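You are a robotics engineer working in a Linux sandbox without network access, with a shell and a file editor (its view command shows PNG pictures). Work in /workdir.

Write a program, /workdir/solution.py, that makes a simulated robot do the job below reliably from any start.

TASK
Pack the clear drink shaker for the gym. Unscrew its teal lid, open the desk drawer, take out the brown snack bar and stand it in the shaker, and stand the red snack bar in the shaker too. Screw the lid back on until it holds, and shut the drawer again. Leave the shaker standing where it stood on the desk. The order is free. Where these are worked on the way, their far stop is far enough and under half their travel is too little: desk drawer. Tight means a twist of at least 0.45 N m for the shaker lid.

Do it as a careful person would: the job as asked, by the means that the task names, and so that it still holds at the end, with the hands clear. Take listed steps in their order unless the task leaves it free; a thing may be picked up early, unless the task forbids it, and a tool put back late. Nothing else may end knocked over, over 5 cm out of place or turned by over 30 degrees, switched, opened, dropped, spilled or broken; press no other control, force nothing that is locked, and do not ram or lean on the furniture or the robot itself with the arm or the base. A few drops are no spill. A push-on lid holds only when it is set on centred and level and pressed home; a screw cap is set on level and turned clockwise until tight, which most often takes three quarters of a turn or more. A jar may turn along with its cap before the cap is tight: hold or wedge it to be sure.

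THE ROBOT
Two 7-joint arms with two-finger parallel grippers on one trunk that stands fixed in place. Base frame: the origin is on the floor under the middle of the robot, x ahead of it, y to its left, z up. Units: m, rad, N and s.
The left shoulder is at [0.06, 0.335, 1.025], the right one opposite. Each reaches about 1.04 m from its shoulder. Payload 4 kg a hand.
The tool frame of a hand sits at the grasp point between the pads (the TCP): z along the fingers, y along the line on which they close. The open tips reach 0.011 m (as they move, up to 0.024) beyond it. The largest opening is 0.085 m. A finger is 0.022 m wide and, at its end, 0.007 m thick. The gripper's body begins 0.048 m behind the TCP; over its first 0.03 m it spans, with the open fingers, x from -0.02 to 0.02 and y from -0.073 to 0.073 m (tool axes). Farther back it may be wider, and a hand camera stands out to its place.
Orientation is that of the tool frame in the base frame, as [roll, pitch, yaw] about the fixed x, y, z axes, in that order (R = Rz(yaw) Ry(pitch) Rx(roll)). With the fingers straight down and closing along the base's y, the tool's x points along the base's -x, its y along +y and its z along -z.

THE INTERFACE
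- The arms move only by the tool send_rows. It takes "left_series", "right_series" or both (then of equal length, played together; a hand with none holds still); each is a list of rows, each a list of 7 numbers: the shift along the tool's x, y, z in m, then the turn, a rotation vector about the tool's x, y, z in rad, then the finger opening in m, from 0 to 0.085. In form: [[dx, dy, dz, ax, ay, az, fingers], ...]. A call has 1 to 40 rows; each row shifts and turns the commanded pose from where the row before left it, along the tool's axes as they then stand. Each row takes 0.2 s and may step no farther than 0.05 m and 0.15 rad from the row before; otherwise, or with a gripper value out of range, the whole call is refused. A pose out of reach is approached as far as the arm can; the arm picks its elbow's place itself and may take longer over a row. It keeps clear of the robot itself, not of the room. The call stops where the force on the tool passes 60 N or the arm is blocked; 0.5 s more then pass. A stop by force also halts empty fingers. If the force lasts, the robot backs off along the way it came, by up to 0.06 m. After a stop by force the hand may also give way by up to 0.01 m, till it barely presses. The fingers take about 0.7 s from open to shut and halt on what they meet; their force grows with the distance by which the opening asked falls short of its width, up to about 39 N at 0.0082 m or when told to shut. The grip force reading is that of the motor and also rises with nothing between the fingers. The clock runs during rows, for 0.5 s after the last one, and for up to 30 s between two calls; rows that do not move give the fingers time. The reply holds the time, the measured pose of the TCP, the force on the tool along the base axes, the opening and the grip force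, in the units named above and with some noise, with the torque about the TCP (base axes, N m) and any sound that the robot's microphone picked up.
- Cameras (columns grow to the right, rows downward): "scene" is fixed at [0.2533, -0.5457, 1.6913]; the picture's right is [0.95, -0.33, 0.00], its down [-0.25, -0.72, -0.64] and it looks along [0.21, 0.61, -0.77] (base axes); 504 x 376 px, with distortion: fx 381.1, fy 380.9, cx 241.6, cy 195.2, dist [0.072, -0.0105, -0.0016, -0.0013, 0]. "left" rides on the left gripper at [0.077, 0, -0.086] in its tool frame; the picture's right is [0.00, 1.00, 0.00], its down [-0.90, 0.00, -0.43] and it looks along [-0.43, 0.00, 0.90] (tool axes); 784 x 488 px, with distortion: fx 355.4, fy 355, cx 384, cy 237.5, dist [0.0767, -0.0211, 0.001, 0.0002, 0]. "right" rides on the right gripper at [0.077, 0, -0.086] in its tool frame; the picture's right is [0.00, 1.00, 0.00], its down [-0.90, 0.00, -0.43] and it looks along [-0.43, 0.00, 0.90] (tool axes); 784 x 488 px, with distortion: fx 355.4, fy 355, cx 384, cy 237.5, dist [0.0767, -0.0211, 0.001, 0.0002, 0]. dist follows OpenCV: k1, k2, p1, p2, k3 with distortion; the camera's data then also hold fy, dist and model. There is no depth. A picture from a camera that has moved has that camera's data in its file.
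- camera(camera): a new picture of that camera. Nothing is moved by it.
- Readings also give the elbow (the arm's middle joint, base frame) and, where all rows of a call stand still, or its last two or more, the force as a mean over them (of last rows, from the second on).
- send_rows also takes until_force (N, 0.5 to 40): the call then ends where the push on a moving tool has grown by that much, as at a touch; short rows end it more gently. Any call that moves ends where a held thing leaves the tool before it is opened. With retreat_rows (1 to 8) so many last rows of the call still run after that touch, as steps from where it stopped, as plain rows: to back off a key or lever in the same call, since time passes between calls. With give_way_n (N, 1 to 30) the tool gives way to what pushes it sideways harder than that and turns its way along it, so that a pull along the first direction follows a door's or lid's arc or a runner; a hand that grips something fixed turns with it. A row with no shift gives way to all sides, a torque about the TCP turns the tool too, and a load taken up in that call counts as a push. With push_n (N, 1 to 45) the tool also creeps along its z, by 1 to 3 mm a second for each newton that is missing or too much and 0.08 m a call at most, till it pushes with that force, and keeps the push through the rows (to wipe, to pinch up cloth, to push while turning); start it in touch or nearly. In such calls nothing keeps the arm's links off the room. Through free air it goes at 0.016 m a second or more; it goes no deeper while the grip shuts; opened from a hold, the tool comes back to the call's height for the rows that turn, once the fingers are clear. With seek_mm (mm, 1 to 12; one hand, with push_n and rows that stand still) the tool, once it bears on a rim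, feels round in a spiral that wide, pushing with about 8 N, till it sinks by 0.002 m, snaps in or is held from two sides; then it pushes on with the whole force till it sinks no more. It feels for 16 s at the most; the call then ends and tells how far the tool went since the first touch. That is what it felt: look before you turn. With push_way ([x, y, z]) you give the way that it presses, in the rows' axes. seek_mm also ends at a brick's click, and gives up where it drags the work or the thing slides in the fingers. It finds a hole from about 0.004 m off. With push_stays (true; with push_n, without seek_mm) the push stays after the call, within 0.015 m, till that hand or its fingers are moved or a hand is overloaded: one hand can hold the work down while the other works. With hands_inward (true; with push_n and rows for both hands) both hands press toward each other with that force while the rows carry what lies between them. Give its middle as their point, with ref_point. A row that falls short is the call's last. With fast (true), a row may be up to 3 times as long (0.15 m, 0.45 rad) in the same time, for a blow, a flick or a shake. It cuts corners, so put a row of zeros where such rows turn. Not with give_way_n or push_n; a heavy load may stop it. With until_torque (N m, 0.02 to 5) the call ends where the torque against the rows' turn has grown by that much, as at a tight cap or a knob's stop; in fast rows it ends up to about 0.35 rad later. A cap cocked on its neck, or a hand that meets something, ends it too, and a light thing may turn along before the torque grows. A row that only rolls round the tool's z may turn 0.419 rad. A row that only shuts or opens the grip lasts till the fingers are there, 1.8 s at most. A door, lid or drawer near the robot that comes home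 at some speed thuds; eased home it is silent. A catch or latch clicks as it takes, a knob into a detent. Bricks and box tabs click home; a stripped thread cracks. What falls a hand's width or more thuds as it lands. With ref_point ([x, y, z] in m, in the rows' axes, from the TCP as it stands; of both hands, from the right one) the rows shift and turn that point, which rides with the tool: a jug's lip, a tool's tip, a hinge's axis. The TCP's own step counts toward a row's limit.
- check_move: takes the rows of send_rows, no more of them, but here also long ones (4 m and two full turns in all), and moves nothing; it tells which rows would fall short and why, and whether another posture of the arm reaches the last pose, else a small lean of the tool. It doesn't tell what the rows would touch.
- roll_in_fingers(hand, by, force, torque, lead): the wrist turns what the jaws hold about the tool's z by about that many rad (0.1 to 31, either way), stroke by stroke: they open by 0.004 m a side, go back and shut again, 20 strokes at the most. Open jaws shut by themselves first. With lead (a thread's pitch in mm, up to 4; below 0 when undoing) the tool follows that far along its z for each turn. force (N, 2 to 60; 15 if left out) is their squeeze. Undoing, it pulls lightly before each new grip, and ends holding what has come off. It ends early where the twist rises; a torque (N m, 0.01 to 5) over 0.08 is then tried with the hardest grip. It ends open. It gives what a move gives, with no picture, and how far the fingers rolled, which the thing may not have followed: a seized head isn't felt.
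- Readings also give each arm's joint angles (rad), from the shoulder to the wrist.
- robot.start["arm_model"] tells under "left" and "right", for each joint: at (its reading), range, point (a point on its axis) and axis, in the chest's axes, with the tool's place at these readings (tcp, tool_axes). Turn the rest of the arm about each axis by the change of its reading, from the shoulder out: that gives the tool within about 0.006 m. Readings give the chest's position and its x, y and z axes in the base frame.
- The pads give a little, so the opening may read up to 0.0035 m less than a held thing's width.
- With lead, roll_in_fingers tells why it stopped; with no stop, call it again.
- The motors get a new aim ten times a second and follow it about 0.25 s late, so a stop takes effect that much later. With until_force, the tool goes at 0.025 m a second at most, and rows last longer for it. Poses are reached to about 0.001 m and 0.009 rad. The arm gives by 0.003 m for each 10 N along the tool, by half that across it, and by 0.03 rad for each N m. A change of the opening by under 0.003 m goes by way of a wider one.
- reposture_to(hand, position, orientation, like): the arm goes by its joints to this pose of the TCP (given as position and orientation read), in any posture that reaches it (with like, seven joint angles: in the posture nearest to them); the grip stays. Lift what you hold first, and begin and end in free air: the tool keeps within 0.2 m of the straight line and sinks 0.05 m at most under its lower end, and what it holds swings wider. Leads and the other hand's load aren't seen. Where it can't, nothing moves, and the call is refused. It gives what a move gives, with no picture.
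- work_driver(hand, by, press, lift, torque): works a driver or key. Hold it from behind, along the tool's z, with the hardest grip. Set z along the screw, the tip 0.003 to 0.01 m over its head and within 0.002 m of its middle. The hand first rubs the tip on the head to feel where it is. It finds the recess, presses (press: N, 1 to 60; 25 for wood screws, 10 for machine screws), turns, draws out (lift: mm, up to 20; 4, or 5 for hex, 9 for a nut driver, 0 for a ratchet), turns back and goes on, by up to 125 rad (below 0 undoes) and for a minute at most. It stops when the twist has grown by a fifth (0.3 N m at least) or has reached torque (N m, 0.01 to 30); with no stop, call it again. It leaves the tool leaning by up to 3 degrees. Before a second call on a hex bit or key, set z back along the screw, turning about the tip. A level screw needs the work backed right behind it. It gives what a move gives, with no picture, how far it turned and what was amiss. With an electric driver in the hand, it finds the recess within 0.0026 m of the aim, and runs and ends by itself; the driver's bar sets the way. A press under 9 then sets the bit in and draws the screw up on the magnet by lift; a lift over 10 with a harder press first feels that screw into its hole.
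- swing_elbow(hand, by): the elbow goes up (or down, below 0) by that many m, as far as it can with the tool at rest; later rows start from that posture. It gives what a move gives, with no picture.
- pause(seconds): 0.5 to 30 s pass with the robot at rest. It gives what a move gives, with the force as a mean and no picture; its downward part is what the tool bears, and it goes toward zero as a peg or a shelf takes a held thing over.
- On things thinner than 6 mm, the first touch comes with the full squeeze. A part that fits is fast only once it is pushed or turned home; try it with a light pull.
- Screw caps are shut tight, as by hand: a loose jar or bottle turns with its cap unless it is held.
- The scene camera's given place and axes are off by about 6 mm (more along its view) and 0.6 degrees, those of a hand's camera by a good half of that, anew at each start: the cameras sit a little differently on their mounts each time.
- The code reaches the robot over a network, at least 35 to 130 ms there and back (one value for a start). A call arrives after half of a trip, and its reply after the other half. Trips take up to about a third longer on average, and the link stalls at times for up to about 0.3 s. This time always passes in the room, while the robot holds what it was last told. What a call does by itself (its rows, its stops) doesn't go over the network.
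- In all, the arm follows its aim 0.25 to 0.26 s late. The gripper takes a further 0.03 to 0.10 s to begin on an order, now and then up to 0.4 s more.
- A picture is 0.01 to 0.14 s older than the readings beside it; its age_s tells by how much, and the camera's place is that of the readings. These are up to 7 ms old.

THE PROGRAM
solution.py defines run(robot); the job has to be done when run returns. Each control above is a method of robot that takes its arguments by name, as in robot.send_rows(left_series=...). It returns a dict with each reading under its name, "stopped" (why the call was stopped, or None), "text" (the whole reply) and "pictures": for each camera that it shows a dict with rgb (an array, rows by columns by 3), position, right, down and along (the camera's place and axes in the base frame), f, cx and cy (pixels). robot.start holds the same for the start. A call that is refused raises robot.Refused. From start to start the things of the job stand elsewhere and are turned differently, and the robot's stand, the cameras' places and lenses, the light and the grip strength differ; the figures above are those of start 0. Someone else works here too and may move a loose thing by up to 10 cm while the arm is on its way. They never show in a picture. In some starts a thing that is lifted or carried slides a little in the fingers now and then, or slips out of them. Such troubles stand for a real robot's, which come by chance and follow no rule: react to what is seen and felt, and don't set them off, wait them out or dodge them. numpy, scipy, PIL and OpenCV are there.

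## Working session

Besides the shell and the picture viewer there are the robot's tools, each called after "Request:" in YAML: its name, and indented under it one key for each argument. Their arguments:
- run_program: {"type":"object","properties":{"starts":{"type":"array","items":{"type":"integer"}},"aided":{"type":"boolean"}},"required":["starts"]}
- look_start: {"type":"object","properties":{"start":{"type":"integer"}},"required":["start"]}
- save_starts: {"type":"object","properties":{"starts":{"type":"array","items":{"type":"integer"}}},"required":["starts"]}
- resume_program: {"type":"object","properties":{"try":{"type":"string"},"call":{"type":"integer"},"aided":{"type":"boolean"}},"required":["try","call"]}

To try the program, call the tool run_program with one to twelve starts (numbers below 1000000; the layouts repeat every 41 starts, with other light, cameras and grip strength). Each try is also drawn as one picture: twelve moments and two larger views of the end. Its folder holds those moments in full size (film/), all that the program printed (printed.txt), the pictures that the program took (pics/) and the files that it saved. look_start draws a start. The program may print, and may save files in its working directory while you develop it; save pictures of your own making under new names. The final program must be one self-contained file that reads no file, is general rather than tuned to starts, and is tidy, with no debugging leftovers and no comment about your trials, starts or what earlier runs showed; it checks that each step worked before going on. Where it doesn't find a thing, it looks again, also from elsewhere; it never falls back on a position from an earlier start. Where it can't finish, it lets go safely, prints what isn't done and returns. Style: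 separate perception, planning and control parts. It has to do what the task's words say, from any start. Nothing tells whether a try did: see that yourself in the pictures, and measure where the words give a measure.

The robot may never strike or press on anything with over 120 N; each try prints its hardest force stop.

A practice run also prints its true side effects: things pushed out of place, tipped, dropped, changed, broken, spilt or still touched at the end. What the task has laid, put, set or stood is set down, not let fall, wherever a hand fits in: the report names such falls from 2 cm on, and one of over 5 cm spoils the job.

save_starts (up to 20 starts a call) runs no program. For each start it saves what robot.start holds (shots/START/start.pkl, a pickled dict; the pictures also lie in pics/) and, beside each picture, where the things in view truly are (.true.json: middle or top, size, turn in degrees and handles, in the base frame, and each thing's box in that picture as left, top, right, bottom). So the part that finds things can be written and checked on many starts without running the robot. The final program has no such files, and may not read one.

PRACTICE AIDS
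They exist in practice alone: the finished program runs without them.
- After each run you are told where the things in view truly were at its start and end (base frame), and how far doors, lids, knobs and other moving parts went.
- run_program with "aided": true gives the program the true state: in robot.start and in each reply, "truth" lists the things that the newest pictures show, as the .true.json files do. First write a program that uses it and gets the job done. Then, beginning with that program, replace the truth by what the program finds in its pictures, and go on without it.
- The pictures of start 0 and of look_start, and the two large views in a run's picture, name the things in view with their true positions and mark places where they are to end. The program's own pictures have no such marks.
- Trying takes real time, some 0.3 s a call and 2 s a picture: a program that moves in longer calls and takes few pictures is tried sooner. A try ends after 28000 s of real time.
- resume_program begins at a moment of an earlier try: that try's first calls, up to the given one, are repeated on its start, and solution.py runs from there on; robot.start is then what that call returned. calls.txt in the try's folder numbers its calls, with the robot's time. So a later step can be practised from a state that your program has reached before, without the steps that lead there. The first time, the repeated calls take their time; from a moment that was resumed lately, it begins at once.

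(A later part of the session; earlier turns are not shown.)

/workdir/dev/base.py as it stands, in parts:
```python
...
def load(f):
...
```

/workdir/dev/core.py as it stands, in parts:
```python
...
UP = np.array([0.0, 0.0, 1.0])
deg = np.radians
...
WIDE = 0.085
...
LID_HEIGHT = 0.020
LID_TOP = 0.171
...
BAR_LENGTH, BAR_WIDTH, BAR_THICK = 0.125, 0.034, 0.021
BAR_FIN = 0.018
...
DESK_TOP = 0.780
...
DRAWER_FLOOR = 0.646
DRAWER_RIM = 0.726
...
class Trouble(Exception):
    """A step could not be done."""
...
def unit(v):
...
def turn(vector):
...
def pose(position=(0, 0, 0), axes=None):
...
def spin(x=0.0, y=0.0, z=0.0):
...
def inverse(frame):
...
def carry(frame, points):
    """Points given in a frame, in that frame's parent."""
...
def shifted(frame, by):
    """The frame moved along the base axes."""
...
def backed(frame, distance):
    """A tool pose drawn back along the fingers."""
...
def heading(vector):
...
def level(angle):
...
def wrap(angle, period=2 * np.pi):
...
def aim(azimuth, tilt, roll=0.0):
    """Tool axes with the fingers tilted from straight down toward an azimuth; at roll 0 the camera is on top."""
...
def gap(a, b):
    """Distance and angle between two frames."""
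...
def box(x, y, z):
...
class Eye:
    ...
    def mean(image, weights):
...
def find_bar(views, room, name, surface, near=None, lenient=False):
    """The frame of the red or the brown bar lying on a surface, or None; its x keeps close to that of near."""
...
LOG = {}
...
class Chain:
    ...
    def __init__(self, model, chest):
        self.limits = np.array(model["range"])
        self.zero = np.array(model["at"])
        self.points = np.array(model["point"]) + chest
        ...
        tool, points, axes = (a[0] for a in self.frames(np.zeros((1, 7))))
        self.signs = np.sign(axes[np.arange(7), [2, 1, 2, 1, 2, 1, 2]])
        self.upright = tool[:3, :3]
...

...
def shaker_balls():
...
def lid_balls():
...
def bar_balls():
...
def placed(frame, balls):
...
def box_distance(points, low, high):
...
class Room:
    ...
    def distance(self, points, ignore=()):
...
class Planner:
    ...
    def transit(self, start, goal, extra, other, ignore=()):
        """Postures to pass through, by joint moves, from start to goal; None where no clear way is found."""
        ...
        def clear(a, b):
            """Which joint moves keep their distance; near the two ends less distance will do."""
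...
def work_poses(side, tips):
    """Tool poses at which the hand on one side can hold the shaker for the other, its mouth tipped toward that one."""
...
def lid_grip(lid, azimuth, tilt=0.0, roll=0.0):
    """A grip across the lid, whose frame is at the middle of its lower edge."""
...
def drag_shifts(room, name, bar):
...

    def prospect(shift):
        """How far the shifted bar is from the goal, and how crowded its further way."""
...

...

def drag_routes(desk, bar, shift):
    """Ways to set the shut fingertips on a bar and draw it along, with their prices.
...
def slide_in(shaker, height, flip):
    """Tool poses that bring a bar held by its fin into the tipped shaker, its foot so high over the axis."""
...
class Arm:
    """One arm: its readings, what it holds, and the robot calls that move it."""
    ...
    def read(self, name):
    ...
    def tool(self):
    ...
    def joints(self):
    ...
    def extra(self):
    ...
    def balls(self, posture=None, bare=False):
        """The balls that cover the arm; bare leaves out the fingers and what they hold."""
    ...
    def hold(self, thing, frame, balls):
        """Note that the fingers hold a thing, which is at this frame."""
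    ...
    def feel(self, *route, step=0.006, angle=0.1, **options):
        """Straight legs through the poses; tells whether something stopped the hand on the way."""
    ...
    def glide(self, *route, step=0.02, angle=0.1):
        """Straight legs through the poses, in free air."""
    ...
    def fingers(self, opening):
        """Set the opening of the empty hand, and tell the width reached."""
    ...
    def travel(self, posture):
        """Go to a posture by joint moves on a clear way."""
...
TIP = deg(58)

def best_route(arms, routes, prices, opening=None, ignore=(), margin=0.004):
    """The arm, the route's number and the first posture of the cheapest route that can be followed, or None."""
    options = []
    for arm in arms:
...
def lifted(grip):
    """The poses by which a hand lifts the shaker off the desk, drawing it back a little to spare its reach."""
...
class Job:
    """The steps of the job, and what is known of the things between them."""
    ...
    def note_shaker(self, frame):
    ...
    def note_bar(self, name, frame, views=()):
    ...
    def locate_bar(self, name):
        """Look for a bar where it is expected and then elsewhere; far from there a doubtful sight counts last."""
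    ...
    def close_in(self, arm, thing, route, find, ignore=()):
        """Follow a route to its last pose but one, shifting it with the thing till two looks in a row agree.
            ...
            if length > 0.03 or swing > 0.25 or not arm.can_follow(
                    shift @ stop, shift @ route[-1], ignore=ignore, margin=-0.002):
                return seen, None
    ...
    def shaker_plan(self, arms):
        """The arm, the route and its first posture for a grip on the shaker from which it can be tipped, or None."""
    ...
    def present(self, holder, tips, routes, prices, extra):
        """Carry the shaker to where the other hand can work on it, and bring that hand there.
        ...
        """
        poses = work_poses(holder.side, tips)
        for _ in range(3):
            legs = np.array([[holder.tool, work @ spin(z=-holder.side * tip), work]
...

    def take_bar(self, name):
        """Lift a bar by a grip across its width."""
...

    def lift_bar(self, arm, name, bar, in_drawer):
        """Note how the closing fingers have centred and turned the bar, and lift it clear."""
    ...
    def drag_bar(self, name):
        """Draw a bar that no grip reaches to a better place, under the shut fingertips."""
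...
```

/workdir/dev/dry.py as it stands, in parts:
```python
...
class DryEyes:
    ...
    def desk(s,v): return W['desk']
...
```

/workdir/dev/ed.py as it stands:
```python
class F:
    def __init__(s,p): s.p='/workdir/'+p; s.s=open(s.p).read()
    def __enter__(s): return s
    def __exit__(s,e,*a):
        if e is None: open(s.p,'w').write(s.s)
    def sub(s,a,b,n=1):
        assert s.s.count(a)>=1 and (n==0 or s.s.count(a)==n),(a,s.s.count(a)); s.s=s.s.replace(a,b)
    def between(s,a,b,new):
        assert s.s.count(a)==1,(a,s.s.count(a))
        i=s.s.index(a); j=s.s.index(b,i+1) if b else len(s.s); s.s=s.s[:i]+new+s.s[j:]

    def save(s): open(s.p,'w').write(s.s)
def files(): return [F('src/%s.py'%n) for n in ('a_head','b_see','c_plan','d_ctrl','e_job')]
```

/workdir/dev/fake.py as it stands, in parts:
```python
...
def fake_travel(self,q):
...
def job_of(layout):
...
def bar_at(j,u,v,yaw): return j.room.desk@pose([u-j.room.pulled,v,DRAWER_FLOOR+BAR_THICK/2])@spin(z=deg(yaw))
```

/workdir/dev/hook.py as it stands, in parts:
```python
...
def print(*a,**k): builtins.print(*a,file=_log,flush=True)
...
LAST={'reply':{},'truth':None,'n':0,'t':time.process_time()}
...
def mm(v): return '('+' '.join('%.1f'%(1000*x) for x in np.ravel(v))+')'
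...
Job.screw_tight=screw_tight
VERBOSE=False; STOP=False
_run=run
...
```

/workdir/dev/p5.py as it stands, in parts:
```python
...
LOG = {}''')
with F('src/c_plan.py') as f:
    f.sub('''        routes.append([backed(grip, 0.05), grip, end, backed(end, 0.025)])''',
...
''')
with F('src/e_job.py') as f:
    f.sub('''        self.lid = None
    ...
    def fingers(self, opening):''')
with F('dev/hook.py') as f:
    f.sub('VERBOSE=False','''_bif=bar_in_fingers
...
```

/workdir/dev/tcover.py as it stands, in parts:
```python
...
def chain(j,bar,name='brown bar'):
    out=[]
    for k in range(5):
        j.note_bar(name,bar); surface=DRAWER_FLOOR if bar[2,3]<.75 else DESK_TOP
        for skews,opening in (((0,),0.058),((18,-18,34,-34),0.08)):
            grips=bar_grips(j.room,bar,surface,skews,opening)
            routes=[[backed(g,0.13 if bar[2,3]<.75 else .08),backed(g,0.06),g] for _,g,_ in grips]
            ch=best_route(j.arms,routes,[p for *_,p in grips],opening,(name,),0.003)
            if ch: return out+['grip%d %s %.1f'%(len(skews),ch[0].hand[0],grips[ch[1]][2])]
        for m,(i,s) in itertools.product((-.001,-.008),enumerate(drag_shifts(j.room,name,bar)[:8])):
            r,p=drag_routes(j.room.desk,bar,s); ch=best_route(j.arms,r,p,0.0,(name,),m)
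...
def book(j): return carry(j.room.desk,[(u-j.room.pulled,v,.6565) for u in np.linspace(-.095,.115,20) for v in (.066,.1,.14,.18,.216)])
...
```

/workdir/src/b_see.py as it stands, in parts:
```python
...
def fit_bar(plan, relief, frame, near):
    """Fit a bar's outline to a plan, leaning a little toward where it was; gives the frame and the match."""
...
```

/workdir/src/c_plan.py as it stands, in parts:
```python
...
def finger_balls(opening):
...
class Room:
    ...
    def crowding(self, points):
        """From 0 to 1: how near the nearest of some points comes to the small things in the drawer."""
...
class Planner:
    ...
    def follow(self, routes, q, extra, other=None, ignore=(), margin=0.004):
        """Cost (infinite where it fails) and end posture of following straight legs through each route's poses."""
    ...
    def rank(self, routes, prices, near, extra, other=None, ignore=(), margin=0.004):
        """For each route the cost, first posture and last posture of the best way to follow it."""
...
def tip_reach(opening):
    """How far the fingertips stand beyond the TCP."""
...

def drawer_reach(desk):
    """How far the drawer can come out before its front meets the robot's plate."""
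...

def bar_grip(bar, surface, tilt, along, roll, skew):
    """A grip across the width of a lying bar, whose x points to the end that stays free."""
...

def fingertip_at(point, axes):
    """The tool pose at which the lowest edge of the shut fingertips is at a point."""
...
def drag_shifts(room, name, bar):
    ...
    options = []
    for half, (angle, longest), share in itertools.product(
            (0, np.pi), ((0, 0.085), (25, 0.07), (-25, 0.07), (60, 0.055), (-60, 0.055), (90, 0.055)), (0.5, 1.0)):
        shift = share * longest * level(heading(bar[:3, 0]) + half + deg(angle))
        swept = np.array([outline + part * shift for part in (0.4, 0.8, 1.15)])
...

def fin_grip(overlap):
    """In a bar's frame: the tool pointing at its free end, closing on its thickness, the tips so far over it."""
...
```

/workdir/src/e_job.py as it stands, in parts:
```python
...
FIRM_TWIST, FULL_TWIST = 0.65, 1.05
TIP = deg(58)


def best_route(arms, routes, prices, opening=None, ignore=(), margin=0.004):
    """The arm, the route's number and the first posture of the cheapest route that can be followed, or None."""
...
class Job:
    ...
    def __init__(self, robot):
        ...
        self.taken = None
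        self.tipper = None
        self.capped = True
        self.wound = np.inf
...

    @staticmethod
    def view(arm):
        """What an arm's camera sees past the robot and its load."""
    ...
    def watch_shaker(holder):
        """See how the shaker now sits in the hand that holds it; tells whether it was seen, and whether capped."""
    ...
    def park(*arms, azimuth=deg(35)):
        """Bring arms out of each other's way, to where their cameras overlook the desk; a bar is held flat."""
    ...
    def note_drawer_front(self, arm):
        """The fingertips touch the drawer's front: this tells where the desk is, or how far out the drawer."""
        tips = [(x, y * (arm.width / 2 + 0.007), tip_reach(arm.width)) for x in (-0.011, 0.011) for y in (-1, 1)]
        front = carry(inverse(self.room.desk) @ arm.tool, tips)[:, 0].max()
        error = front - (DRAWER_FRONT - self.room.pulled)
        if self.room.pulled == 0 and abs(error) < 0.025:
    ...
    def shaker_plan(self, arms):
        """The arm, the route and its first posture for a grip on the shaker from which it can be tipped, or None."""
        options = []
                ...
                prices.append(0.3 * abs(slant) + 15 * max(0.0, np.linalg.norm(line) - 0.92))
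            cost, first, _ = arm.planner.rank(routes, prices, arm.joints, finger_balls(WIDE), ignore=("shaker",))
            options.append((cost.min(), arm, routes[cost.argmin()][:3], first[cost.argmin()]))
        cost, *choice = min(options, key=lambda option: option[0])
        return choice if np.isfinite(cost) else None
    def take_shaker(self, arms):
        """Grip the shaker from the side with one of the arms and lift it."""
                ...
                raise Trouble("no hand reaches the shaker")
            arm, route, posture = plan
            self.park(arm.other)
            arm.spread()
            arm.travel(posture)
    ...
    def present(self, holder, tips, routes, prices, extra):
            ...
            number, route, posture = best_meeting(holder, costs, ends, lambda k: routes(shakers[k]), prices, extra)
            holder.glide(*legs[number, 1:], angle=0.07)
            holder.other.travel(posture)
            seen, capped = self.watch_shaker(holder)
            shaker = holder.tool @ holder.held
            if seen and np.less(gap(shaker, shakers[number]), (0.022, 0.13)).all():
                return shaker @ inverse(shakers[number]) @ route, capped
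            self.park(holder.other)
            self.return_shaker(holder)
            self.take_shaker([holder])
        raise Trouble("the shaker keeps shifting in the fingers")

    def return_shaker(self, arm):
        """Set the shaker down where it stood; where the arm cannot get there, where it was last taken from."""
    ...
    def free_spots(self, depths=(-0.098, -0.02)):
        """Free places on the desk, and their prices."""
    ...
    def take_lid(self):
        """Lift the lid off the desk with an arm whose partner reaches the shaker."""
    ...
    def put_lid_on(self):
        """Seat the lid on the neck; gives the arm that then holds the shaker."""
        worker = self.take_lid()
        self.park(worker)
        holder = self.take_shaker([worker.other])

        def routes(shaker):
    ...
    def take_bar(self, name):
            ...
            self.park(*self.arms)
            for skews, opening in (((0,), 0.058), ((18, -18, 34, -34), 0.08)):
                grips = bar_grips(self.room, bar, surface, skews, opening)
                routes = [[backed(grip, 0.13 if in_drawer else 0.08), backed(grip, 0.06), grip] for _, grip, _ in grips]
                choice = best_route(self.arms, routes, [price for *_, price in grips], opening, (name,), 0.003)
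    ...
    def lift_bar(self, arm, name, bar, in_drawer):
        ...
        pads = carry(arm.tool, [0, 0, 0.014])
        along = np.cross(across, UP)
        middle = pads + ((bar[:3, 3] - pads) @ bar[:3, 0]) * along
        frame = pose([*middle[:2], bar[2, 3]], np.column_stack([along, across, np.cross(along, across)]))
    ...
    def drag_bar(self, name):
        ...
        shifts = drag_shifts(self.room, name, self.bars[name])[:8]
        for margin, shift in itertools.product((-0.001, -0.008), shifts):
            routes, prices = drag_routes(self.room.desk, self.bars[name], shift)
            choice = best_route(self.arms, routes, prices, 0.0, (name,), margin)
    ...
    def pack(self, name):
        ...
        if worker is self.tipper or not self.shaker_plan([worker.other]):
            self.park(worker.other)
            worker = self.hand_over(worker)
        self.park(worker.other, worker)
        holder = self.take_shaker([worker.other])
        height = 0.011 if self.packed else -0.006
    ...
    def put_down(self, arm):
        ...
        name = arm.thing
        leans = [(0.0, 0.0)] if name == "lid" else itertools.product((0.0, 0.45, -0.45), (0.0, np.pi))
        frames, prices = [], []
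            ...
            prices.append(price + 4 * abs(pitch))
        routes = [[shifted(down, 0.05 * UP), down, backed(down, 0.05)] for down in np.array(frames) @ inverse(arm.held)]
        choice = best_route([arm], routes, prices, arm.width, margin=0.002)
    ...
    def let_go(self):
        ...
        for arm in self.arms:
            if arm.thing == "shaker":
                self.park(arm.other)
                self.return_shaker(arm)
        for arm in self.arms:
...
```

```bash
cd /workdir/dev && python - <<'EOF'
from ed import *
a,b,c,d,e=files()
b.between("    best, turned = np.max(scores, axis=0), np.argmax(scores, axis=0)\n","def fit_bar(",'''    scores, spots = np.array(scores), plan.spots[::2, ::2]
    for _ in range(3):
        k, row, column = np.unravel_index(scores.argmax(), scores.shape)
        apart = np.linalg.norm(spots - spots[row, column], axis=2)
        rivals = scores * (apart < 0.05) * (np.abs(wrap(yaws - yaws[k], np.pi)) > deg(25))[:, None, None]
        for index in ((k, row, column), np.unravel_index(rivals.argmax(), rivals.shape)):
            if scores[index] > max(0.15, 0.85 * scores.max()):
                yield scores[index], plan.frame @ pose(spots[index[1:]]) @ spin(z=yaws[index[0]])
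        scores[:, apart < 0.05] = 0


''')
b.save()
EOF
cd ..; ./build; cd dev; python e33.py 042_111_291; (python tb2.py '0[34]*' 6 > /tmp/tb2.out 2>&1 &) ; sed -n '/^def lid_likeness/,/^def find_lid/p' ../src/b_see.py | head -70
```

```text
042_111_291 ['0.51 0.52 [-9. -1.] -3', '0.51 0.28 [24.  9.] -53'] 0.8s
042_111_291 ['0.51 0.62 [-10.  -2.] -3', '0.50 0.28 [26.  8.] -53', '0.44 0.36 [-44.  36.] 87', '0.40 0.28 [-51.  33.] -63'] 0.9s
042_111_291 ['0.51 0.27 [26.  8.] -53', '0.51 0.64 [-8. -2.] -3', '0.49 0.50 [-26.  -1.] -3', '0.48 0.29 [-18.  34.] 47'] 0.8s
042_111_291 ['0.51 0.62 [-9. -0.] -3', '0.50 0.26 [25.  7.] -53', '0.44 0.37 [-46.  35.] -83', '0.38 0.30 [-52.  26.] -53'] 0.8s
042_111_291 ['0.51 0.62 [-8. -2.] -3', '0.49 0.34 [-21.  35.] 57', '0.46 0.37 [-42.  36.] 87'] 0.8s
042_111_291 ['0.52 0.62 [-8. -2.] -3', '0.51 0.27 [26.  9.] -53', '0.45 0.35 [-42.  36.] 87', '0.40 0.29 [-51.  34.] -63'] 0.8s
042_111_291 ['0.51 0.63 [-10.  -1.] -3', '0.51 0.27 [26.  9.] -53'] 0.8s
042_111_291 ['0.51 0.51 [11. -1.] 17', '0.50 0.28 [24. 10.] -53', '0.48 0.36 [-26.  34.] 67', '0.45 0.31 [-16.  42.] -33'] 0.8s
def lid_likeness(view, frames):
    """How well a dark teal band, with nothing like it beside or below, stands on each frame; the top may glare."""
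    tone = np.clip(2 * dark_tealness(view.rgb) - 1.6, 0, 1)
    ribs = np.vstack([near_arc(LID_RADIUS, z, 72) for z in (0.004, 0.012)])
    band, top, beside, below = (values_at(view, tone, frames, points).mean(1) for points in (
        ribs, ring(0.03, LID_HEIGHT, 8), np.vstack([near_arc(LID_RADIUS + 0.007, z, 80, 2) for z in (0.004, 0.012)]),
        near_arc(LID_RADIUS + 0.006, -0.01, 40)))
    return (0.85 * band + 0.15 * top - 0.6 * beside - 0.4 * below) * teal_share(view, frames, ribs)


def line_likeness(view, frames, margin, spread):
    """How well a thin teal line runs along the near side of a ring on each frame."""
    tone = cv2.dilate(dark_tealness(view.rgb), disc(3))
    on, above, below = (values_at(view, tone, frames, near_arc(RING_RADIUS - 0.8 * z, z, spread, 9))
                        for z in (0, margin, -margin))
    line = np.tanh((on - np.maximum(above, below)).clip(0) / 0.3).mean(1)
    return line * teal_share(view, frames, near_arc(RING_RADIUS, 0, spread))


def far_line_likeness(view, frames):
    """How well the ring's far side shows through the clear neck."""
    on, above, below = (values_at(view, dark_tealness(view.rgb), frames, -near_arc(0.0355, -z, 55, 11))
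                        for z in (0, 0.003, -0.003))
    return np.tanh((on - np.maximum(above, below)).clip(0) / 0.15).mean(1)


def ring_likeness(view, frames):
    """How well such a line runs on each frame and also ends where the ring does."""
    tone = cv2.dilate(dark_tealness(view.rgb), disc(3))
    on, *beyond = (values_at(view, tone, frames, near_arc(RING_RADIUS + out, z, 72, 2))
                   for out, z in ((0, 0), (0.005, 0), (0.005, 0.001), (0.005, -0.001)))
    ends = np.tanh((on - np.max(beyond, axis=0)).clip(0) / 0.3).mean(1)
    return line_likeness(view, frames, 0.005, 72) * (0.6 + 0.4 * ends)


def likeliest(views, likeness, desk, height, near):
    """The highest likeness, and the view and the frame that have it."""
    options = []
    for view in views:
        frames = facing_frames(view, desk, height, near)
        if near is not None:
            frames = np.concatenate([frames @ pose(z * UP) for z in (0, 0.0015, -0.0015)])
        scores = likeness(view, frames)
        options.append((scores.max(), view, frames[scores.argmax()]))
    return max(options, key=lambda option: option[0])


def body_match(view, frame, reach, body):
    """A score for frames near this one: how well a teal body's outline shows, at its sides and its foot above all."""
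    marks = body[0, 2] * UP + [(0, 0.01, 0), (0, 0, 0), (0, 0, -0.01)]
    right, down = np.diff(view.project(carry(frame, marks)), axis=0)
    edges = Edges.silhouette(view, frame, body)
    sides = edges.facing(np.array([right, -right, down, -down]) + 1e-9)
    return edges.strict_match(dark_tealness(view.rgb), reach, 0.4, sides, (1, 1, 1, 0.3))


def ring_match(view, frame, reach, height):
    """The same for the ring at a height over the frame: its dark lower edge, its ends and the clear wall below them."""
    distance = max(0.052, np.linalg.norm(carry(inverse(frame), view.place)[:2]))

    def visible_arc(radius, z, count):
        return near_arc(radius, z, np.degrees(np.arccos(radius / distance)), count)

    def flanks(radius, low, high, spacing, scale):
        edges = Edges(view, frame, visible_arc(radius, low, 2), visible_arc(radius, high, 2), spacing)
        return edges.strict_match(view.rgb, reach, scale, np.eye(2)[np.int32(edges.points[:, 1] > 0)], np.ones(2))

    edge, shoulder = height - RING_THICK / 2, height - RING_HEIGHT + SHAKER_SHOULDER
    arc = visible_arc(RING_RADIUS, edge, 16)
    foot = Edges(view, frame, arc[:-1], arc[1:], spacing=4.0)
```

```bash
cd /workdir/dev && python - <<'EOF'
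from ed import *
a,b,c,d,e=files()
c.between("def bar_grip(bar,","def fingertip_at(",'''def bar_grip(bar, surface, opening, tilt, along, roll, skew, lean):
    """A grip across the width of a lying bar, whose x points to the end that stays free.

    A hand that leans to one side, as it must beside a wall, also keeps to that side as far as its opening allows.
    """
    axes = turn(lean * bar[:3, 0]) @ aim(heading(bar[:3, 0]) + skew, tilt, roll)
    place = carry(bar, [along, -0.008 * np.sign(lean), 0]) - 0.014 * axes[:, 2]
    place[2] = surface + 0.003 - (np.vstack([tip_corners(opening), tip_corners(BAR_WIDTH)]) @ axes[2]).min()
    return pose(place, axes)


def bar_grips(room, bar, surface, opening, skews, leans):
    """Grips across a lying bar: for each the bar's frame, the tool's pose and a price."""
    grips = []
    tips = box((-0.011, 0.011), (-opening / 2 - 0.004, -0.022, 0.022, opening / 2 + 0.004), (tip_reach(opening),))
    for end, tilt, along, roll, skew, lean in itertools.product(
            (0, np.pi), deg([0, 15, 30, 42, 52, 60, 67]), (-0.012, -0.024, -0.034), (0, np.pi), deg(skews), deg(leans)):
        grip = bar_grip(bar @ spin(z=end), surface, opening, tilt, along, roll, skew, lean)
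        price = 0.4 * abs(tilt) + 10 * abs(along + 0.026) + 3 * abs(skew) + 8 * abs(lean)
        grips.append((bar @ spin(z=end), grip, price + 5 * room.crowding(carry(grip, tips))))
    return grips


''')
c.sub("def drawer_reach(desk):",'''def tip_corners(opening):
    """The outer corners of the fingertips, in the tool frame."""
    return box((-0.011, 0.011), (-opening / 2 - 0.007, opening / 2 + 0.007), (tip_reach(opening),))


def drawer_reach(desk):''')
c.sub('''    for half, (angle, longest), share in itertools.product(
            (0, np.pi), ((0, 0.085), (25, 0.07), (-25, 0.07), (60, 0.055), (-60, 0.055), (90, 0.055)), (0.5, 1.0)):
''','''    ways = ((0, 0.085), (25, 0.07), (-25, 0.07), (60, 0.055), (-60, 0.055), (90, 0.055))
    for half, (angle, longest), share in itertools.product((0, np.pi), ways, (0.3, 0.5, 1.0)):
''')
c.sub("def fin_grip(overlap):",'''def level_frames(held, shoulder, spot, pitches, flips):
    """Frames for a held thing at a spot, pitched and flipped, with the fingers pointing about away from a shoulder."""
    frames = []
    for pitch, flip, slant in itertools.product(pitches, flips, deg([0, 40, -40])):
        lying = spin(y=pitch) @ spin(x=flip)
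        yaw = heading(spot - shoulder) - heading((lying @ inverse(held))[:3, 2]) + slant
        frames.append(pose(spot) @ spin(z=yaw) @ lying)
    return frames


def fin_grip(overlap):''')
c.save()

e.sub("TIP = deg(58)\n",'''TIP = deg(58)
# Openings, skews and leans of the grips on a lying bar, the surest first.
BAR_GRIPS = ((0.058, (0,), (0,)), (0.08, (18, -18, 34, -34), (0,)), (0.058, (0,), (7, -7, 13, -13)))
''')
e.sub('''            for skews, opening in (((0,), 0.058), ((18, -18, 34, -34), 0.08)):
                grips = bar_grips(self.room, bar, surface, skews, opening)
''','''            for opening, skews, leans in BAR_GRIPS:
                grips = bar_grips(self.room, bar, surface, opening, skews, leans)
''')
e.sub("        along = np.cross(across, UP)\n","        along = unit(np.cross(across, UP))\n")
e.sub("[:8]\n        for margin, shift","[:12]\n        for margin, shift")
e.sub('''        tips = [(x, y * (arm.width / 2 + 0.007), tip_reach(arm.width)) for x in (-0.011, 0.011) for y in (-1, 1)]
        front = carry(inverse(self.room.desk) @ arm.tool, tips)[:, 0].max()
''','''        front = carry(inverse(self.room.desk) @ arm.tool, tip_corners(arm.width))[:, 0].max()
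''')
# standing by
e.sub("        self.tipper = None\n","        self.lane = np.empty((0, 4))\n        self.tipper = None\n")
e.sub('''    @staticmethod
    def withdraw(arm, *legs):''','''    def stand_by(self, arm):
        """Leave the way to the shaker to the other arm; a load waits low over the desk or the drawer, if it can."""
        if arm.thing is not None:
            spots = box((-0.04, 0.05), np.arange(-0.42, 0.45, 0.1), (DESK_TOP + 0.14,))
            if self.room.pulled > 0.2:
                spots = np.vstack([spots, box((-0.27,), (-0.21, 0.21), (DESK_TOP + 0.14,))])
            leans = ((0.0,), (0.0,)) if arm.thing == "lid" else ((-0.2,), (0.0, np.pi))
            frames = np.vstack([level_frames(arm.held, arm.chain.shoulder, spot, *leans)
                                for spot in carry(self.room.desk, spots)])
            crowd = np.vstack([self.lane, arm.other.balls()]) + [0, 0, 0, 0.04]
            cost, first, _ = arm.planner.rank((frames @ inverse(arm.held))[:, None], np.zeros(len(frames)), arm.joints,
                                              arm.extra(), crowd, margin=0.02)
            LOG["stand"] = cost.min()
            if np.isfinite(cost.min()):
                return arm.travel(first[cost.argmin()])
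        self.park(arm)

    @staticmethod
    def withdraw(arm, *legs):''')
e.sub('''        """The arm, the route and its first posture for a grip on the shaker from which it can be tipped, or None."""''',
'''        """The arm, the route and the end postures for a grip on the shaker from which it can be tipped, or None."""''')
e.sub('''            cost, first, _ = arm.planner.rank(routes, prices, arm.joints, finger_balls(WIDE), ignore=("shaker",))
            options.append((cost.min(), arm, routes[cost.argmin()][:3], first[cost.argmin()]))
''','''            cost, first, last = arm.planner.rank(routes, prices, arm.joints, finger_balls(WIDE), ignore=("shaker",))
            options.append((cost.min(), arm, routes[cost.argmin()][:3], first[cost.argmin()], last[cost.argmin()]))
''')
e.sub('''            arm, route, posture = plan
            self.park(arm.other)
''','''            arm, route, posture, working = plan
            gripping = arm.planner.follow(np.array([route]), posture[None], arm.extra(), margin=-1.0)[1][0]
            self.lane = np.vstack([arm.balls(q) for q in (posture, gripping, working)])
            self.stand_by(arm.other)
''')
e.between('''            holder.glide(*legs[number, 1:], angle=0.07)
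''','''            self.return_shaker(holder)
            self.take_shaker([holder])''','''            holder.glide(*legs[number, 1:], angle=0.07)
            for move in (posture, None):
                seen, capped = self.watch_shaker(holder)
                shaker = holder.tool @ holder.held
                if not (seen and np.less(gap(shaker, shakers[number]), (0.022, 0.13)).all()):
                    break
                if move is None:
                    return shaker @ inverse(shakers[number]) @ route, capped
                holder.other.travel(move)
            self.stand_by(holder.other)
''')
e.sub('''        worker = self.take_lid()
        self.park(worker)
''','''        worker = self.take_lid()
''')
e.sub("        self.park(worker.other, worker)\n","        self.park(worker.other)\n")
e.sub('''            if arm.thing == "shaker":
                self.park(arm.other)
''','''            if arm.thing == "shaker":
                self.stand_by(arm.other)
''')
e.between('''        leans = [(0.0, 0.0)] if name == "lid" else''','''        routes = [[shifted(down, 0.05 * UP), down, backed(down, 0.05)]''','''        pitches, flips = ((0.0,), (0.0,)) if name == "lid" else ((0.0, 0.45, -0.45), (0.0, np.pi))
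        frames, prices = [], []
        spots = zip(*self.free_spots((-0.098, -0.02) if name == "lid" else (-0.05, 0.0)))
        for (spot, price), pitch in itertools.product(spots, pitches):
            height = 0.0 if name == "lid" else max(BAR_THICK, BAR_LENGTH * abs(np.sin(pitch))) / 2
            frames += level_frames(arm.held, arm.chain.shoulder, spot + height * UP, (pitch,), flips)
            prices += [price + 4 * abs(pitch)] * (len(frames) - len(prices))
''')
e.save()
with F('src/c_plan.py') as c:
    c.sub("def level_frames(held, shoulder, spot, pitches, flips):","def level_frames(held, shoulder, spot, pitch, flips):")
    c.sub("for pitch, flip, slant in itertools.product(pitches, flips, deg","for flip, slant in itertools.product(flips, deg")
with F('src/e_job.py') as e:
    e.sub("(pitch,), flips)","pitch, flips)")
    e.sub('leans = ((0.0,), (0.0,)) if arm.thing == "lid" else ((-0.2,), (0.0, np.pi))','pitch, flips = (0.0, (0.0,)) if arm.thing == "lid" else (-0.2, (0.0, np.pi))')
    e.sub("arm.chain.shoulder, spot, *leans)","arm.chain.shoulder, spot, pitch, flips)")
EOF
cat /tmp/tb2.out; awk 'length>120' ../src/*.py; cat tmeet.py | cut -c1-200; grep -n "def desk_of" -A8 wire.py | cut -c1-160
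```

```text
from fake import *
import sys,time
class Ok(Exception): pass
def ok(*a): raise Ok
for L in map(int,sys.argv[1:]):
  for g in (0,1):
    out=[]
    for tilt,roll,skew in [(t,r,0) for t in (-15,0,30,67) for r in (0,np.pi)]+[(0,0,34),(52,np.pi,-34),(15,0,-18)]:
        j=job_of(L); j.room.pulled={10:.2216,20:.2436}.get(L,.3); a=j.arms[g]
        bar=pose([0,0,.0105]); grip=bar_grip(bar,0,deg(tilt),-.01,roll,deg(skew)); a.held=inverse(grip)@bar; a.load=placed(a.held,bar_balls()); a.readings[a.hand+'_width']=.033; a.travel=ok
        try: j.meet(a,a.held,[fin_grip(.032)@spin(z=f) for f in (0,np.pi)],.08)
        except Ok: out.append('.')
        except Trouble: out.append(str((tilt,round(roll),skew)))
    print(L,g,*out,flush=True)
2:def desk_of(s):
3-    for c in ['scene','left','right']:
4-        for t in json.load(open(f'/workdir/shots/{s}/pics/000_{c}.true.json'))['things']:
5-            if t['name']=='desk drawer':
6-                u=-np.array(t['axis']); u=unit(u); return pose([*t['centre'][:2],0],np.column_stack([u,np.cross(UP,u),UP]))
7-def draw(im,c,P,col,sc=1):
8-    P=np.array(P,float); P=np.vstack([np.linspace(a,b,8) for a,b in zip(P,np.roll(P,-1,0))])
9-    ok=(P-c.p)@c.R[2]>0.45*np.linalg.norm(P-c.p,axis=1); uv=(c.proj(P)+.5)*sc
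10-    for i in range(len(P)-1):
```

```bash
cd /workdir/dev && python - <<'EOF'
from ed import *
a,b,c,d,e=files()
e.between('''            holder.glide(*legs[number, 1:], angle=0.07)
''','''            self.return_shaker(holder)
            self.take_shaker([holder])''','''            holder.glide(*legs[number, 1:], angle=0.07)
            steady, capped = sits_at(shakers[number])
            if steady:
                holder.other.travel(posture)
                steady, capped = sits_at(shakers[number])
            if steady:
                return holder.tool @ holder.held @ inverse(shakers[number]) @ route, capped
            self.stand_by(holder.other)
''')
e.sub('''        poses = work_poses(holder.side, tips)
''','''        def sits_at(frame):
            seen, lid_seen = self.watch_shaker(holder)
            return seen and np.less(gap(holder.tool @ holder.held, frame), (0.022, 0.13)).all(), lid_seen

        poses = work_poses(holder.side, tips)
''')
e.save()
EOF
cd ..; ./build; cd dev; cat > tstand.py <<'EOF'
from fake import *
import sys,time,json,core
def things(L):
    for c in ['scene','left','right']:
        yield from json.load(open(f'/workdir/shots/{L}/pics/000_{c}.true.json'))['things']
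def travel(self,q):
    if np.abs(q-self.joints).max()>.03 and CHECK[0]:
        w=self.planner.transit(self.joints,q,self.extra(),self.other.balls())
        if w is None: raise Trouble('no way')
        if self.thing:
            Q=np.vstack([np.linspace(a,b,10) for a,b in zip([self.joints,*w],w)]); P=carry(inverse(self.room.desk),(self.chain.frames(Q)[0]@self.held)[:,:3,3])
            out=np.minimum(box_distance(P,(-.148,-.55,0),(.4,.45,3)),box_distance(P,(-.157-self.room.pulled+.03,-.3,0),(.4,.3,3))); OUT.append((out>0).mean())
    fake_travel(self,q)
def glide(self,*route,**k):
    c,q=self.planner.follow(np.array([[self.tool,*route]]),self.joints[None],self.extra(),self.other.balls(bare=True),('shaker',),-.005)
    if not np.isfinite(c[0]): raise Trouble('glide')
    fake_travel(self,q[0])
CHECK=[0]; OUT=[]
for L in map(int,sys.argv[1:]):
  res=[]
  for h,thing in itertools.product((0,1),('red bar','lid')):
    CHECK[0]=0; j=job_of(L); Arm.travel=travel; Arm.glide=glide; j.room.pulled={10:.2216,20:.2436}.get(L,.3)
    S=[t for t in things(L) if t['name']=='drink shaker']
    if not S: res.append('?'); continue
    j.note_shaker(pose([*S[0]['centre'][:2],DESK_TOP])); H,W=j.arms[h],j.arms[1-h]; t0=time.time()
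    if not j.shaker_plan([H]): res.append('-'); continue
    W.thing=thing; W.held=inverse(fin_grip(BAR_FIN)) if thing!='lid' else inverse(lid_grip(pose(),0,deg(30*(L%2)),np.pi*(L//2%2))); W.load=placed(W.held,bar_balls() if thing!='lid' else lid_balls()); W.readings[W.hand+'_width']=.003 if thing!='lid' else .075
    T=pose([.68,-.0,.95],aim(-W.side*.8,deg(70),np.pi/2)) if thing!='lid' else j.room.desk@pose([-.05,.3*W.side,.83])@inverse(W.held)
    ch=best_route([W],T[None,None],[0])
    if ch: fake_travel(W,ch[2])
    CHECK[0]=1; OUT.clear(); H.spread=lambda *a:0
    j.close_in=lambda arm,th,route,**k:(th,np.eye(4)); j.watch_shaker=lambda h:(True,True)
    def gs(arm,grip):
        arm.glide(grip); arm.hold('shaker',j.shaker,shaker_balls()); arm.glide(*lifted(arm.command)); return True
    j.grip_shaker=gs
    try:
        j.take_shaker([H]); st=core.LOG['stand']; p=carry(inverse(j.room.desk),(W.tool@W.held)[:3,3])
        if thing!='lid': j.present(H,(TIP,),lambda s:[slide_in(s,.011,f) for f in(1,-1)],np.zeros(2),finger_balls(0))
        else:
            def routes(shaker):
                grips=[shaker@pose([0,0,LID_TOP-LID_HEIGHT+.003])@spin(z=a)@inverse(W.held) for a in deg(np.arange(0,360,45))]
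                return [[shifted(g,.04*shaker[:3,2]),g,backed(g,.06)] for g in grips]
            j.present(H,(0.,),routes,np.zeros(8),finger_balls(WIDE))
        res.append('%s%s %s(%.2f %.2f) y%.2f o%.1f'%(W.hand[0],thing[0],'' if np.isfinite(st) else 'PARK',p[0],p[1],H.tool[1,3],max(OUT,default=0)))
    except Trouble as t: res.append('%s%s FAIL %s'%(W.hand[0],thing[0],t))
  print(L,*res,sep=' | ',flush=True)
EOF
cat /tmp/tb2.out; timeout 550 python tstand.py 0 10 20 30 33
```

```text
0 | rr FAIL glide | rl FAIL glide | lr FAIL glide | ll FAIL glide
10 | rr FAIL glide | rl FAIL glide | lr FAIL glide | ll FAIL glide
20 | rr FAIL glide | rl FAIL glide | - | -
30 | rr FAIL glide | rl FAIL glide | lr FAIL glide | ll FAIL glide
33 | rr FAIL glide | rl FAIL glide | - | -
```

```bash
cd /workdir/dev; sed -i "s/('shaker',),-.005)/('shaker',),-.012)/" tstand.py; timeout 570 python tstand.py 0 10 20 30 33; cat /tmp/tb2.out
```

```text
0 | rr (0.05 -0.22) y0.14 o0.0 | rl (-0.27 -0.21) y-0.00 o0.0 | lr (-0.04 0.38) y0.14 o0.0 | ll (-0.27 0.21) y0.14 o0.0
10 | rr (-0.27 -0.21) y0.14 o0.0 | rl (-0.27 -0.21) y-0.00 o0.8 | lr (0.05 0.28) y0.28 o0.0 | ll (-0.04 0.38) y0.28 o0.0
20 | rr PARK(-0.74 -0.77) y0.28 o1.0 | rl PARK(-0.88 -0.65) y-0.00 o1.0 | - | -
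30 | rr (-0.27 -0.21) y0.14 o0.0 | rl PARK(-0.78 -0.25) y-0.14 o1.0 | lr (0.05 0.18) y0.28 o0.0 | ll (-0.04 0.38) y0.28 o0.0
33 | rr (-0.04 -0.22) y0.14 o0.0 | rl (-0.27 -0.21) y-0.00 o0.0 | - | -
```

```bash
cd /workdir/dev; timeout 575 python tstand.py $(seq 1 9) $(seq 11 19) $(seq 21 29) 31 32 $(seq 34 39) > /tmp/ts.out 2>&1; wc -l /tmp/ts.out; grep -E "FAIL|PARK|Error|\?" /tmp/ts.out; grep -o "o[01]\.[0-9]" /tmp/ts.out | sort | uniq -c | tr '\n' ' '; cat /tmp/tb2.out
```

```text
35 /tmp/ts.out
2 | rr (-0.04 -0.12) y0.14 o0.0 | rl (-0.27 -0.21) y-0.00 o0.7 | lr (0.05 0.38) y0.14 o0.3 | ll PARK(-0.42 0.47) y0.28 o0.9
4 | rr (-0.27 -0.21) y0.14 o0.5 | rl PARK(-0.73 -0.20) y-0.14 o0.8 | lr (0.05 0.18) y0.14 o0.0 | ll (-0.04 0.38) y0.28 o0.0
6 | rr (-0.04 -0.12) y0.14 o0.0 | rl (-0.27 -0.21) y-0.00 o0.7 | lr (-0.04 0.38) y0.14 o0.0 | ll PARK(-0.42 0.47) y0.28 o0.9
16 | rr (-0.27 -0.21) y0.14 o0.0 | rl PARK(-0.78 -0.25) y-0.14 o1.0 | lr (-0.04 0.08) y0.14 o0.0 | ll (-0.04 0.38) y0.28 o0.0
28 | rr (-0.04 -0.12) y0.14 o0.0 | rl (-0.27 -0.21) y-0.00 o0.7 | lr (-0.04 0.38) y0.14 o0.3 | ll PARK(-0.42 0.47) y0.28 o0.9
34 | rr (-0.04 -0.12) y0.14 o0.0 | rl (-0.27 -0.21) y-0.14 o0.7 | lr (-0.04 0.38) y0.14 o0.6 | ll PARK(-0.47 0.52) y0.28 o1.0
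     90 o0.0       3 o0.1       1 o0.2       5 o0.3       2 o0.5       7 o0.6      11 o0.7      10 o0.8       3 o0.9       2 o1.0 red far 270 missed 3 of 227 bad 26 p50 [5.8 3.  2.2] p90 [15.5 17.2  7.4]
    033_30_014_r [  0.6   1.5  -3.9  13.9 -25.2]
    033_30_016_r [  0.6   1.6 -15.6  30.1 -35.3]
    035_34_013_l [  1.    1.4 -14.6  21.3  -3.7]
    035_34_015_l [  1.    1.4 -15.1  24.3  -5.6]
    035_34_109_l [  1.    1.3 -15.6  23.4  -4.7]
    035_34_127_l [  1.    1.4 -11.5  22.1  -4.2]
red close 78 missed 0 of 78 bad 3 p50 [1.4 0.6 0.3] p90 [5.6 1.5 1.2]
    035_35_119_l [ 1.   2.  18.4 -0.1  1.6]
    037_106_114_l [ 1.   2.5 30.1 10.4  7.1]
    042_117_116_l [ 1.   2.1 20.1  0.5  0.8]
brown far 79 missed 12 of 63 bad 0 p50 [2.5 2.2 0.9] p90 [8.9 6.4 2.4]
brown close 83 missed 1 of 82 bad 2 p50 [2.  1.8 1.5] p90 [8.2 4.4 5. ]
    035_39_197_r [ 1.   2.3  9.4 -7.5  8.4]
    037_101_263_l [ 0.9  2.  13.9 -9.   3.8]
```

```bash
cd /workdir/dev; python - <<'EOF'
s=open('tcover.py').read()
s=s.replace("for skews,opening in (((0,),0.058),((18,-18,34,-34),0.08)):","for tier,(opening,skews,leans) in enumerate(BAR_GRIPS):").replace("bar_grips(j.room,bar,surface,skews,opening)","bar_grips(j.room,bar,surface,opening,skews,leans)")
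s=s.replace("%(len(skews),ch[0]","%(tier,ch[0]").replace("[:8]","[:12]")
s=s.replace("else:\n  rng=",'''elif sys.argv[1]=='wall':
  for L,v,u,yaw in ((29,-.258,-.05,3),(29,-.254,-.008,3),(29,-.268,-.03,0),(29,-.278,-.03,0),(29,-.265,.07,5),(29,-.26,.15,0),(10,-.26,-.03,0),(30,-.26,0,-8),(0,-.15,-.10,90),(0,-.22,-.108,90),(30,-.2,-.1,88)):
    j=job_of(L); j.room.pulled={10:.2216,20:.2436}.get(L,.3); B=bar_at(j,u,v,yaw); s=1 if yaw<45 else -1
    j.room.clutter=np.vstack([carry(B,[(t,s*.055+.1*t,0) for t in np.linspace(-.07,.07,20)]),book(j)]); t=time.time()
    print(L,u,v,yaw,chain(j,B),'%.0f s'%(time.time()-t),flush=True)
else:
  rng=''')
open('tcover.py','w').write(s)
EOF
(timeout 570 python tcover.py known > /tmp/tk.out 2>&1 &); timeout 570 python tcover.py wall; cat /tmp/tk.out
```

```text
29 -0.05 -0.258 3 ['drag-1#0[31 16] t3', 'grip1 r 5.9'] 9 s
29 -0.008 -0.254 3 ['drag-1#0[ 7 15] t45', 'grip1 r 6.2'] 9 s
29 -0.03 -0.268 0 ['drag-1#0[ 8 14] t3', 'FAIL'] 11 s
29 -0.03 -0.278 0 ['drag-1#0[ 8 14] t55', 'FAIL'] 11 s
29 0.07 -0.265 5 ['drag-1#0[-85  -7] t3', 'drag-1#0[ 7 15] t55', 'FAIL'] 18 s
29 0.15 -0.26 0 ['drag-1#0[-85   0] t25', 'drag-1#0[-85   0] t3', 'drag-1#0[ 0 55] t3', 'grip0 r 0.0'] 20 s
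10 -0.03 -0.26 0 ['drag-1#0[-19   9] t3', 'FAIL'] 10 s
30 0 -0.26 -8 ['drag-1#0[-18  11] t25', 'grip1 r 6.0'] 6 s
0 -0.1 -0.15 90 ['drag-1#0[-9 19] t3', 'drag-1#0[28  0] t3', 'grip1 l 4.6'] 18 s
0 -0.108 -0.22 90 ['drag-1#0[ 0 85] t3', 'drag-1#0[30 63] t3', 'grip1 r 2.1'] 17 s
30 -0.1 -0.2 88 ['drag-1#0[-8 19] t3', 'drag-1#0[ 3 85] t3', 'drag-1#0[32 62] t3', 'grip1 l 1.3'] 26 s
30 (0.155, -0.052, 81) ['drag-1#0[-54   9] t66', 'grip1 r 2.2'] 5 s
30 (0.2, -0.098, 83) ['drag-8#0[-37 -59] t72', 'drag-1#0[-37 -59] t62', 'drag-1#0[-27   3] t45', 'grip1 l 2.2'] 24 s
10 (0.129, -0.188, -126) ['drag-8#3[-27   3] t69', 'drag-1#5[-16   2] t55', 'drag-1#3[-15 -21] t55', 'drag-1#0[-31 -17] t45', 'drag-1#0[-55   6] t25', 'FAIL5'] 54 s
33 (-0.1, -0.133, -80) ['drag-1#0[54 10] t3', 'grip0 r 0.1'] 9 s
20 (0.069, -0.134, 90) ['drag-1#0[ 0 85] t45', 'drag-1#0[-55   0] t45', 'grip1 l 1.3'] 10 s
20 (0.176, -0.145, 103) ['FAIL'] 21 s
39 (0.191, -0.216, 71) ['drag-1#8[-7 70] t72', 'drag-1#0[-54 -10] t69', 'drag-1#0[-49 -50] t45', 'grip1 r 2.0'] 20 s
```

```bash
cd /workdir/dev && python - <<'EOF'
from ed import *
a,b,c,d,e=files()
e.between("# Openings, skews and leans","\n\ndef best_route",'''# The kinds of grip on a lying bar, the surest first: opening, skews, leans and the clearance asked.
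BAR_GRIPS = ((0.058, (0,), (0,), 0.003), (0.08, (18, -18, 34, -34), (0,), 0.003), (0.058, (0,), (13, -13), -0.002))
''')
e.between("    def take_bar(self, name):","    def lift_bar(",'''    def bar_plan(self, name, surface, spare):
        """The best grip on a bar with so much room to spare: arm, opening, bar's frame, route and posture; or None."""
        options = []
        for opening, skews, leans, margin in BAR_GRIPS:
            frames, grips, prices = zip(*bar_grips(self.room, self.bars[name], surface, opening, skews, leans))
            routes = [[backed(grip, 0.08 if surface == DESK_TOP else 0.13), backed(grip, 0.06), grip] for grip in grips]
            choice = best_route(self.arms, routes, prices, opening, (name,), margin + spare)
            if choice:
                arm, k, posture = choice
                options.append((prices[k], (arm, opening, frames[k], routes[k][1:], posture)))
                if prices[k] < 2.5:
                    break
        return min(options, key=lambda option: option[0], default=(0, None))[1]

    def take_bar(self, name):
        """Lift a bar by a grip across its width; a hand that is blocked asks for more room the next time."""
        self.locate_bar(name)
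        spare = 0.0
        for _ in range(8):
            surface = DRAWER_FLOOR if self.bars[name][2, 3] < DRAWER_RIM else DESK_TOP
            self.park(*self.arms)
            plan = self.bar_plan(name, surface, spare)
            if plan is None:
                self.drag_bar(name)
                self.locate_bar(name)
                continue
            arm, opening, bar, route, posture = plan
            arm.fingers(opening)
            arm.travel(posture)
            seen, shift = self.close_in(arm, bar, route, ignore=(name,),
                                        find=lambda views, near: find_bar(views, self.room, name, surface, near, True))
            if shift is not None:
                self.note_bar(name, seen)
                if arm.feel(shift @ route[-1], until_force=6):
                    spare = min(0.006, spare + 0.003)
                elif BAR_THICK - 0.004 < arm.fingers(0) < BAR_WIDTH + 0.003:
                    self.lift_bar(arm, name, seen)
                    return arm
                if arm.width < 0.001:
                    self.room.decoys.append(seen)
                arm.fingers(opening)
                seen = None
            arm.glide(backed(arm.command, 0.06))
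            if seen is None:
                self.locate_bar(name)
            else:
                self.note_bar(name, seen)
        raise Trouble(f"the {name} could not be gripped")

''')
e.sub("def lift_bar(self, arm, name, bar, in_drawer):","def lift_bar(self, arm, name, bar):")
e.sub("arm, shift @ stop, shift @ route[-1], ignore=ignore, margin=-0.002" if False else "ignore=ignore, margin=-0.002):","ignore=ignore, margin=-0.004):")
e.save()
c.between("    def prospect(shift):","def drag_routes(",'''    def distance(shift):
        return np.linalg.norm((goal - (place + shift @ room.desk[:3, :3])[:2]) * (1, 0.5))

    def prospect(shift):
        """How far the shifted bar is from the goal, and how crowded its further way."""
        return distance(shift) + 0.04 * room.crowding([outline + shift + length * onward for length in (0.01, 0.03)])

    options = []
    ways = ((0, 0.085), (25, 0.07), (-25, 0.07), (60, 0.055), (-60, 0.055), (90, 0.055))
    for half, (angle, longest), share in itertools.product((0, np.pi), ways, (0.3, 0.5, 1.0)):
        shift = share * longest * level(heading(bar[:3, 0]) + half + deg(angle))
        swept = np.array([outline + part * shift for part in (0.4, 0.8, 1.15)])
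        gain = max(measure(0 * shift) - measure(shift) for measure in (distance, prospect))
        if gain > 0.003 and room.distance(swept[-1], (name,)).min() > 0.004:
            options.append((prospect(shift) + 0.08 * room.crowding(swept), shift))
    return [shift for _, shift in sorted(options, key=lambda option: option[0])]


''')
c.save()
s=open('tcover.py').read()
i=s.index("        for tier,"); j=s.index("        for m,(i,s)")
s=s[:i]+'''        P=j.bar_plan(name,surface,0.)
        if P:
            g=P[3][-1]; tips=box((-.011,.011),(-P[1]/2-.004,P[1]/2+.004),(tip_reach(P[1]),))
            return out+['grip %s op%.0f lean%.0f crowd%.1f'%(P[0].hand[0],1000*P[1],np.degrees(np.arcsin(g[2,1])),j.room.crowding(carry(g,tips)))]
'''+s[j:].replace("range(5)","range(7)")
s=s.replace("for k in range(5)","for k in range(7)")
open('tcover.py','w').write(s)
EOF
cd ..; ./build; awk 'length>120' src/*.py; cd dev; (timeout 570 python tcover.py known > /tmp/tk.out 2>&1 &); timeout 570 python tcover.py wall; sleep 60; cat /tmp/tk.out
```

```text
29 -0.05 -0.258 3 ['grip r op58 lean13 crowd0.0'] 3 s
29 -0.008 -0.254 3 ['grip r op58 lean13 crowd0.0'] 3 s
29 -0.03 -0.268 0 ['drag-1#0[ 8 14] t3', 'grip r op58 lean13 crowd0.6'] 8 s
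29 -0.03 -0.278 0 ['drag-1#0[ 8 14] t55', 'drag-1#0[19  9] t45', 'grip r op58 lean13 crowd0.6'] 11 s
29 0.07 -0.265 5 ['drag-1#0[-85  -7] t3', 'drag-1#0[ 7 15] t55', 'grip r op58 lean13 crowd0.0'] 10 s
29 0.15 -0.26 0 ['grip r op58 lean-13 crowd0.3'] 2 s
10 -0.03 -0.26 0 ['grip l op58 lean-13 crowd0.0'] 2 s
30 0 -0.26 -8 ['grip r op58 lean13 crowd0.0'] 3 s
0 -0.1 -0.15 90 ['drag-1#0[-9 19] t3', 'drag-1#0[15 32] t3', 'grip r op58 lean13 crowd0.5'] 16 s
0 -0.108 -0.22 90 ['drag-1#0[ 0 85] t3', 'drag-1#0[30 63] t3', 'grip r op80 lean-0 crowd0.0'] 15 s
30 -0.1 -0.2 88 ['drag-1#0[-8 19] t3', 'drag-1#0[ 3 85] t3', 'drag-1#0[32 62] t3', 'grip l op80 lean-0 crowd0.0'] 20 s
30 (0.155, -0.052, 81) ['drag-1#0[-54   9] t66', 'grip r op80 lean-0 crowd0.0'] 5 s
30 (0.2, -0.098, 83) ['drag-8#0[-37 -59] t72', 'drag-1#0[-37 -59] t62', 'drag-1#0[-27   3] t45', 'grip l op80 lean0 crowd0.0'] 20 s
10 (0.129, -0.188, -126) ['drag-8#3[-27   3] t69', 'drag-1#5[-16   2] t55', 'drag-1#3[-15 -21] t55', 'drag-1#0[-31 -17] t45', 'grip r op58 lean-13 crowd0.0'] 39 s
33 (-0.1, -0.133, -80) ['grip r op58 lean13 crowd0.0'] 4 s
20 (0.069, -0.134, 90) ['drag-1#0[ 0 85] t45', 'drag-1#0[-55   0] t45', 'grip l op80 lean0 crowd0.0'] 8 s
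20 (0.176, -0.145, 103) ['FAIL'] 20 s
39 (0.191, -0.216, 71) ['drag-1#8[-7 70] t72', 'drag-1#0[-54 -10] t69', 'drag-1#0[-49 -50] t45', 'grip r op80 lean0 crowd0.0'] 21 s
34 (0.201, -0.189, 88) ['drag-8#0[-55   2] t72', 'drag-1#0[-49 -26] t62', 'grip l op80 lean0 crowd0.0'] 19 s
```

```bash
cd /workdir/dev && python - <<'EOF'
from ed import *
with F('dev/hook.py') as h:
    h.sub("VERBOSE=False; STOP=False","""_sb=Job.stand_by
def stand_by(self,arm):
    _sb(self,arm)
    if arm.thing: print(LAST['n'],'   STAND',arm.hand[0],arm.thing,'%.1f'%LOG['stand'],mm(carry(inverse(self.room.desk),(arm.tool@arm.held)[:3,3])))
Job.stand_by=stand_by
_bp=Job.bar_plan
def bar_plan(self,*a):
    P=_bp(self,*a); print(LAST['n'],'   PLAN',a[0],a[2],P and (P[0].hand[0],P[1],'lean %.0f'%np.degrees(np.arcsin(P[3][-1][2,1])),'tilt %.0f'%np.degrees(np.arccos(-P[3][-1][2,2])))); return P
Job.bar_plan=bar_plan
VERBOSE=False; STOP=False""")
EOF
cd ..; ./build; cat dev/sm
```

```text
#!/bin/bash
# summary of the logs of one run number
for d in /workdir/runs/$1_start*; do echo "## $(basename $d)"; grep -E "^(Trouble|Not done|All done|Traceback|[A-Za-z]*Error|  File|DRAWER)|SLID|!!|cpu|sound|Sound|MOVED|ERR" $d/log.txt | cut -c1-${2:-190}; done
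```

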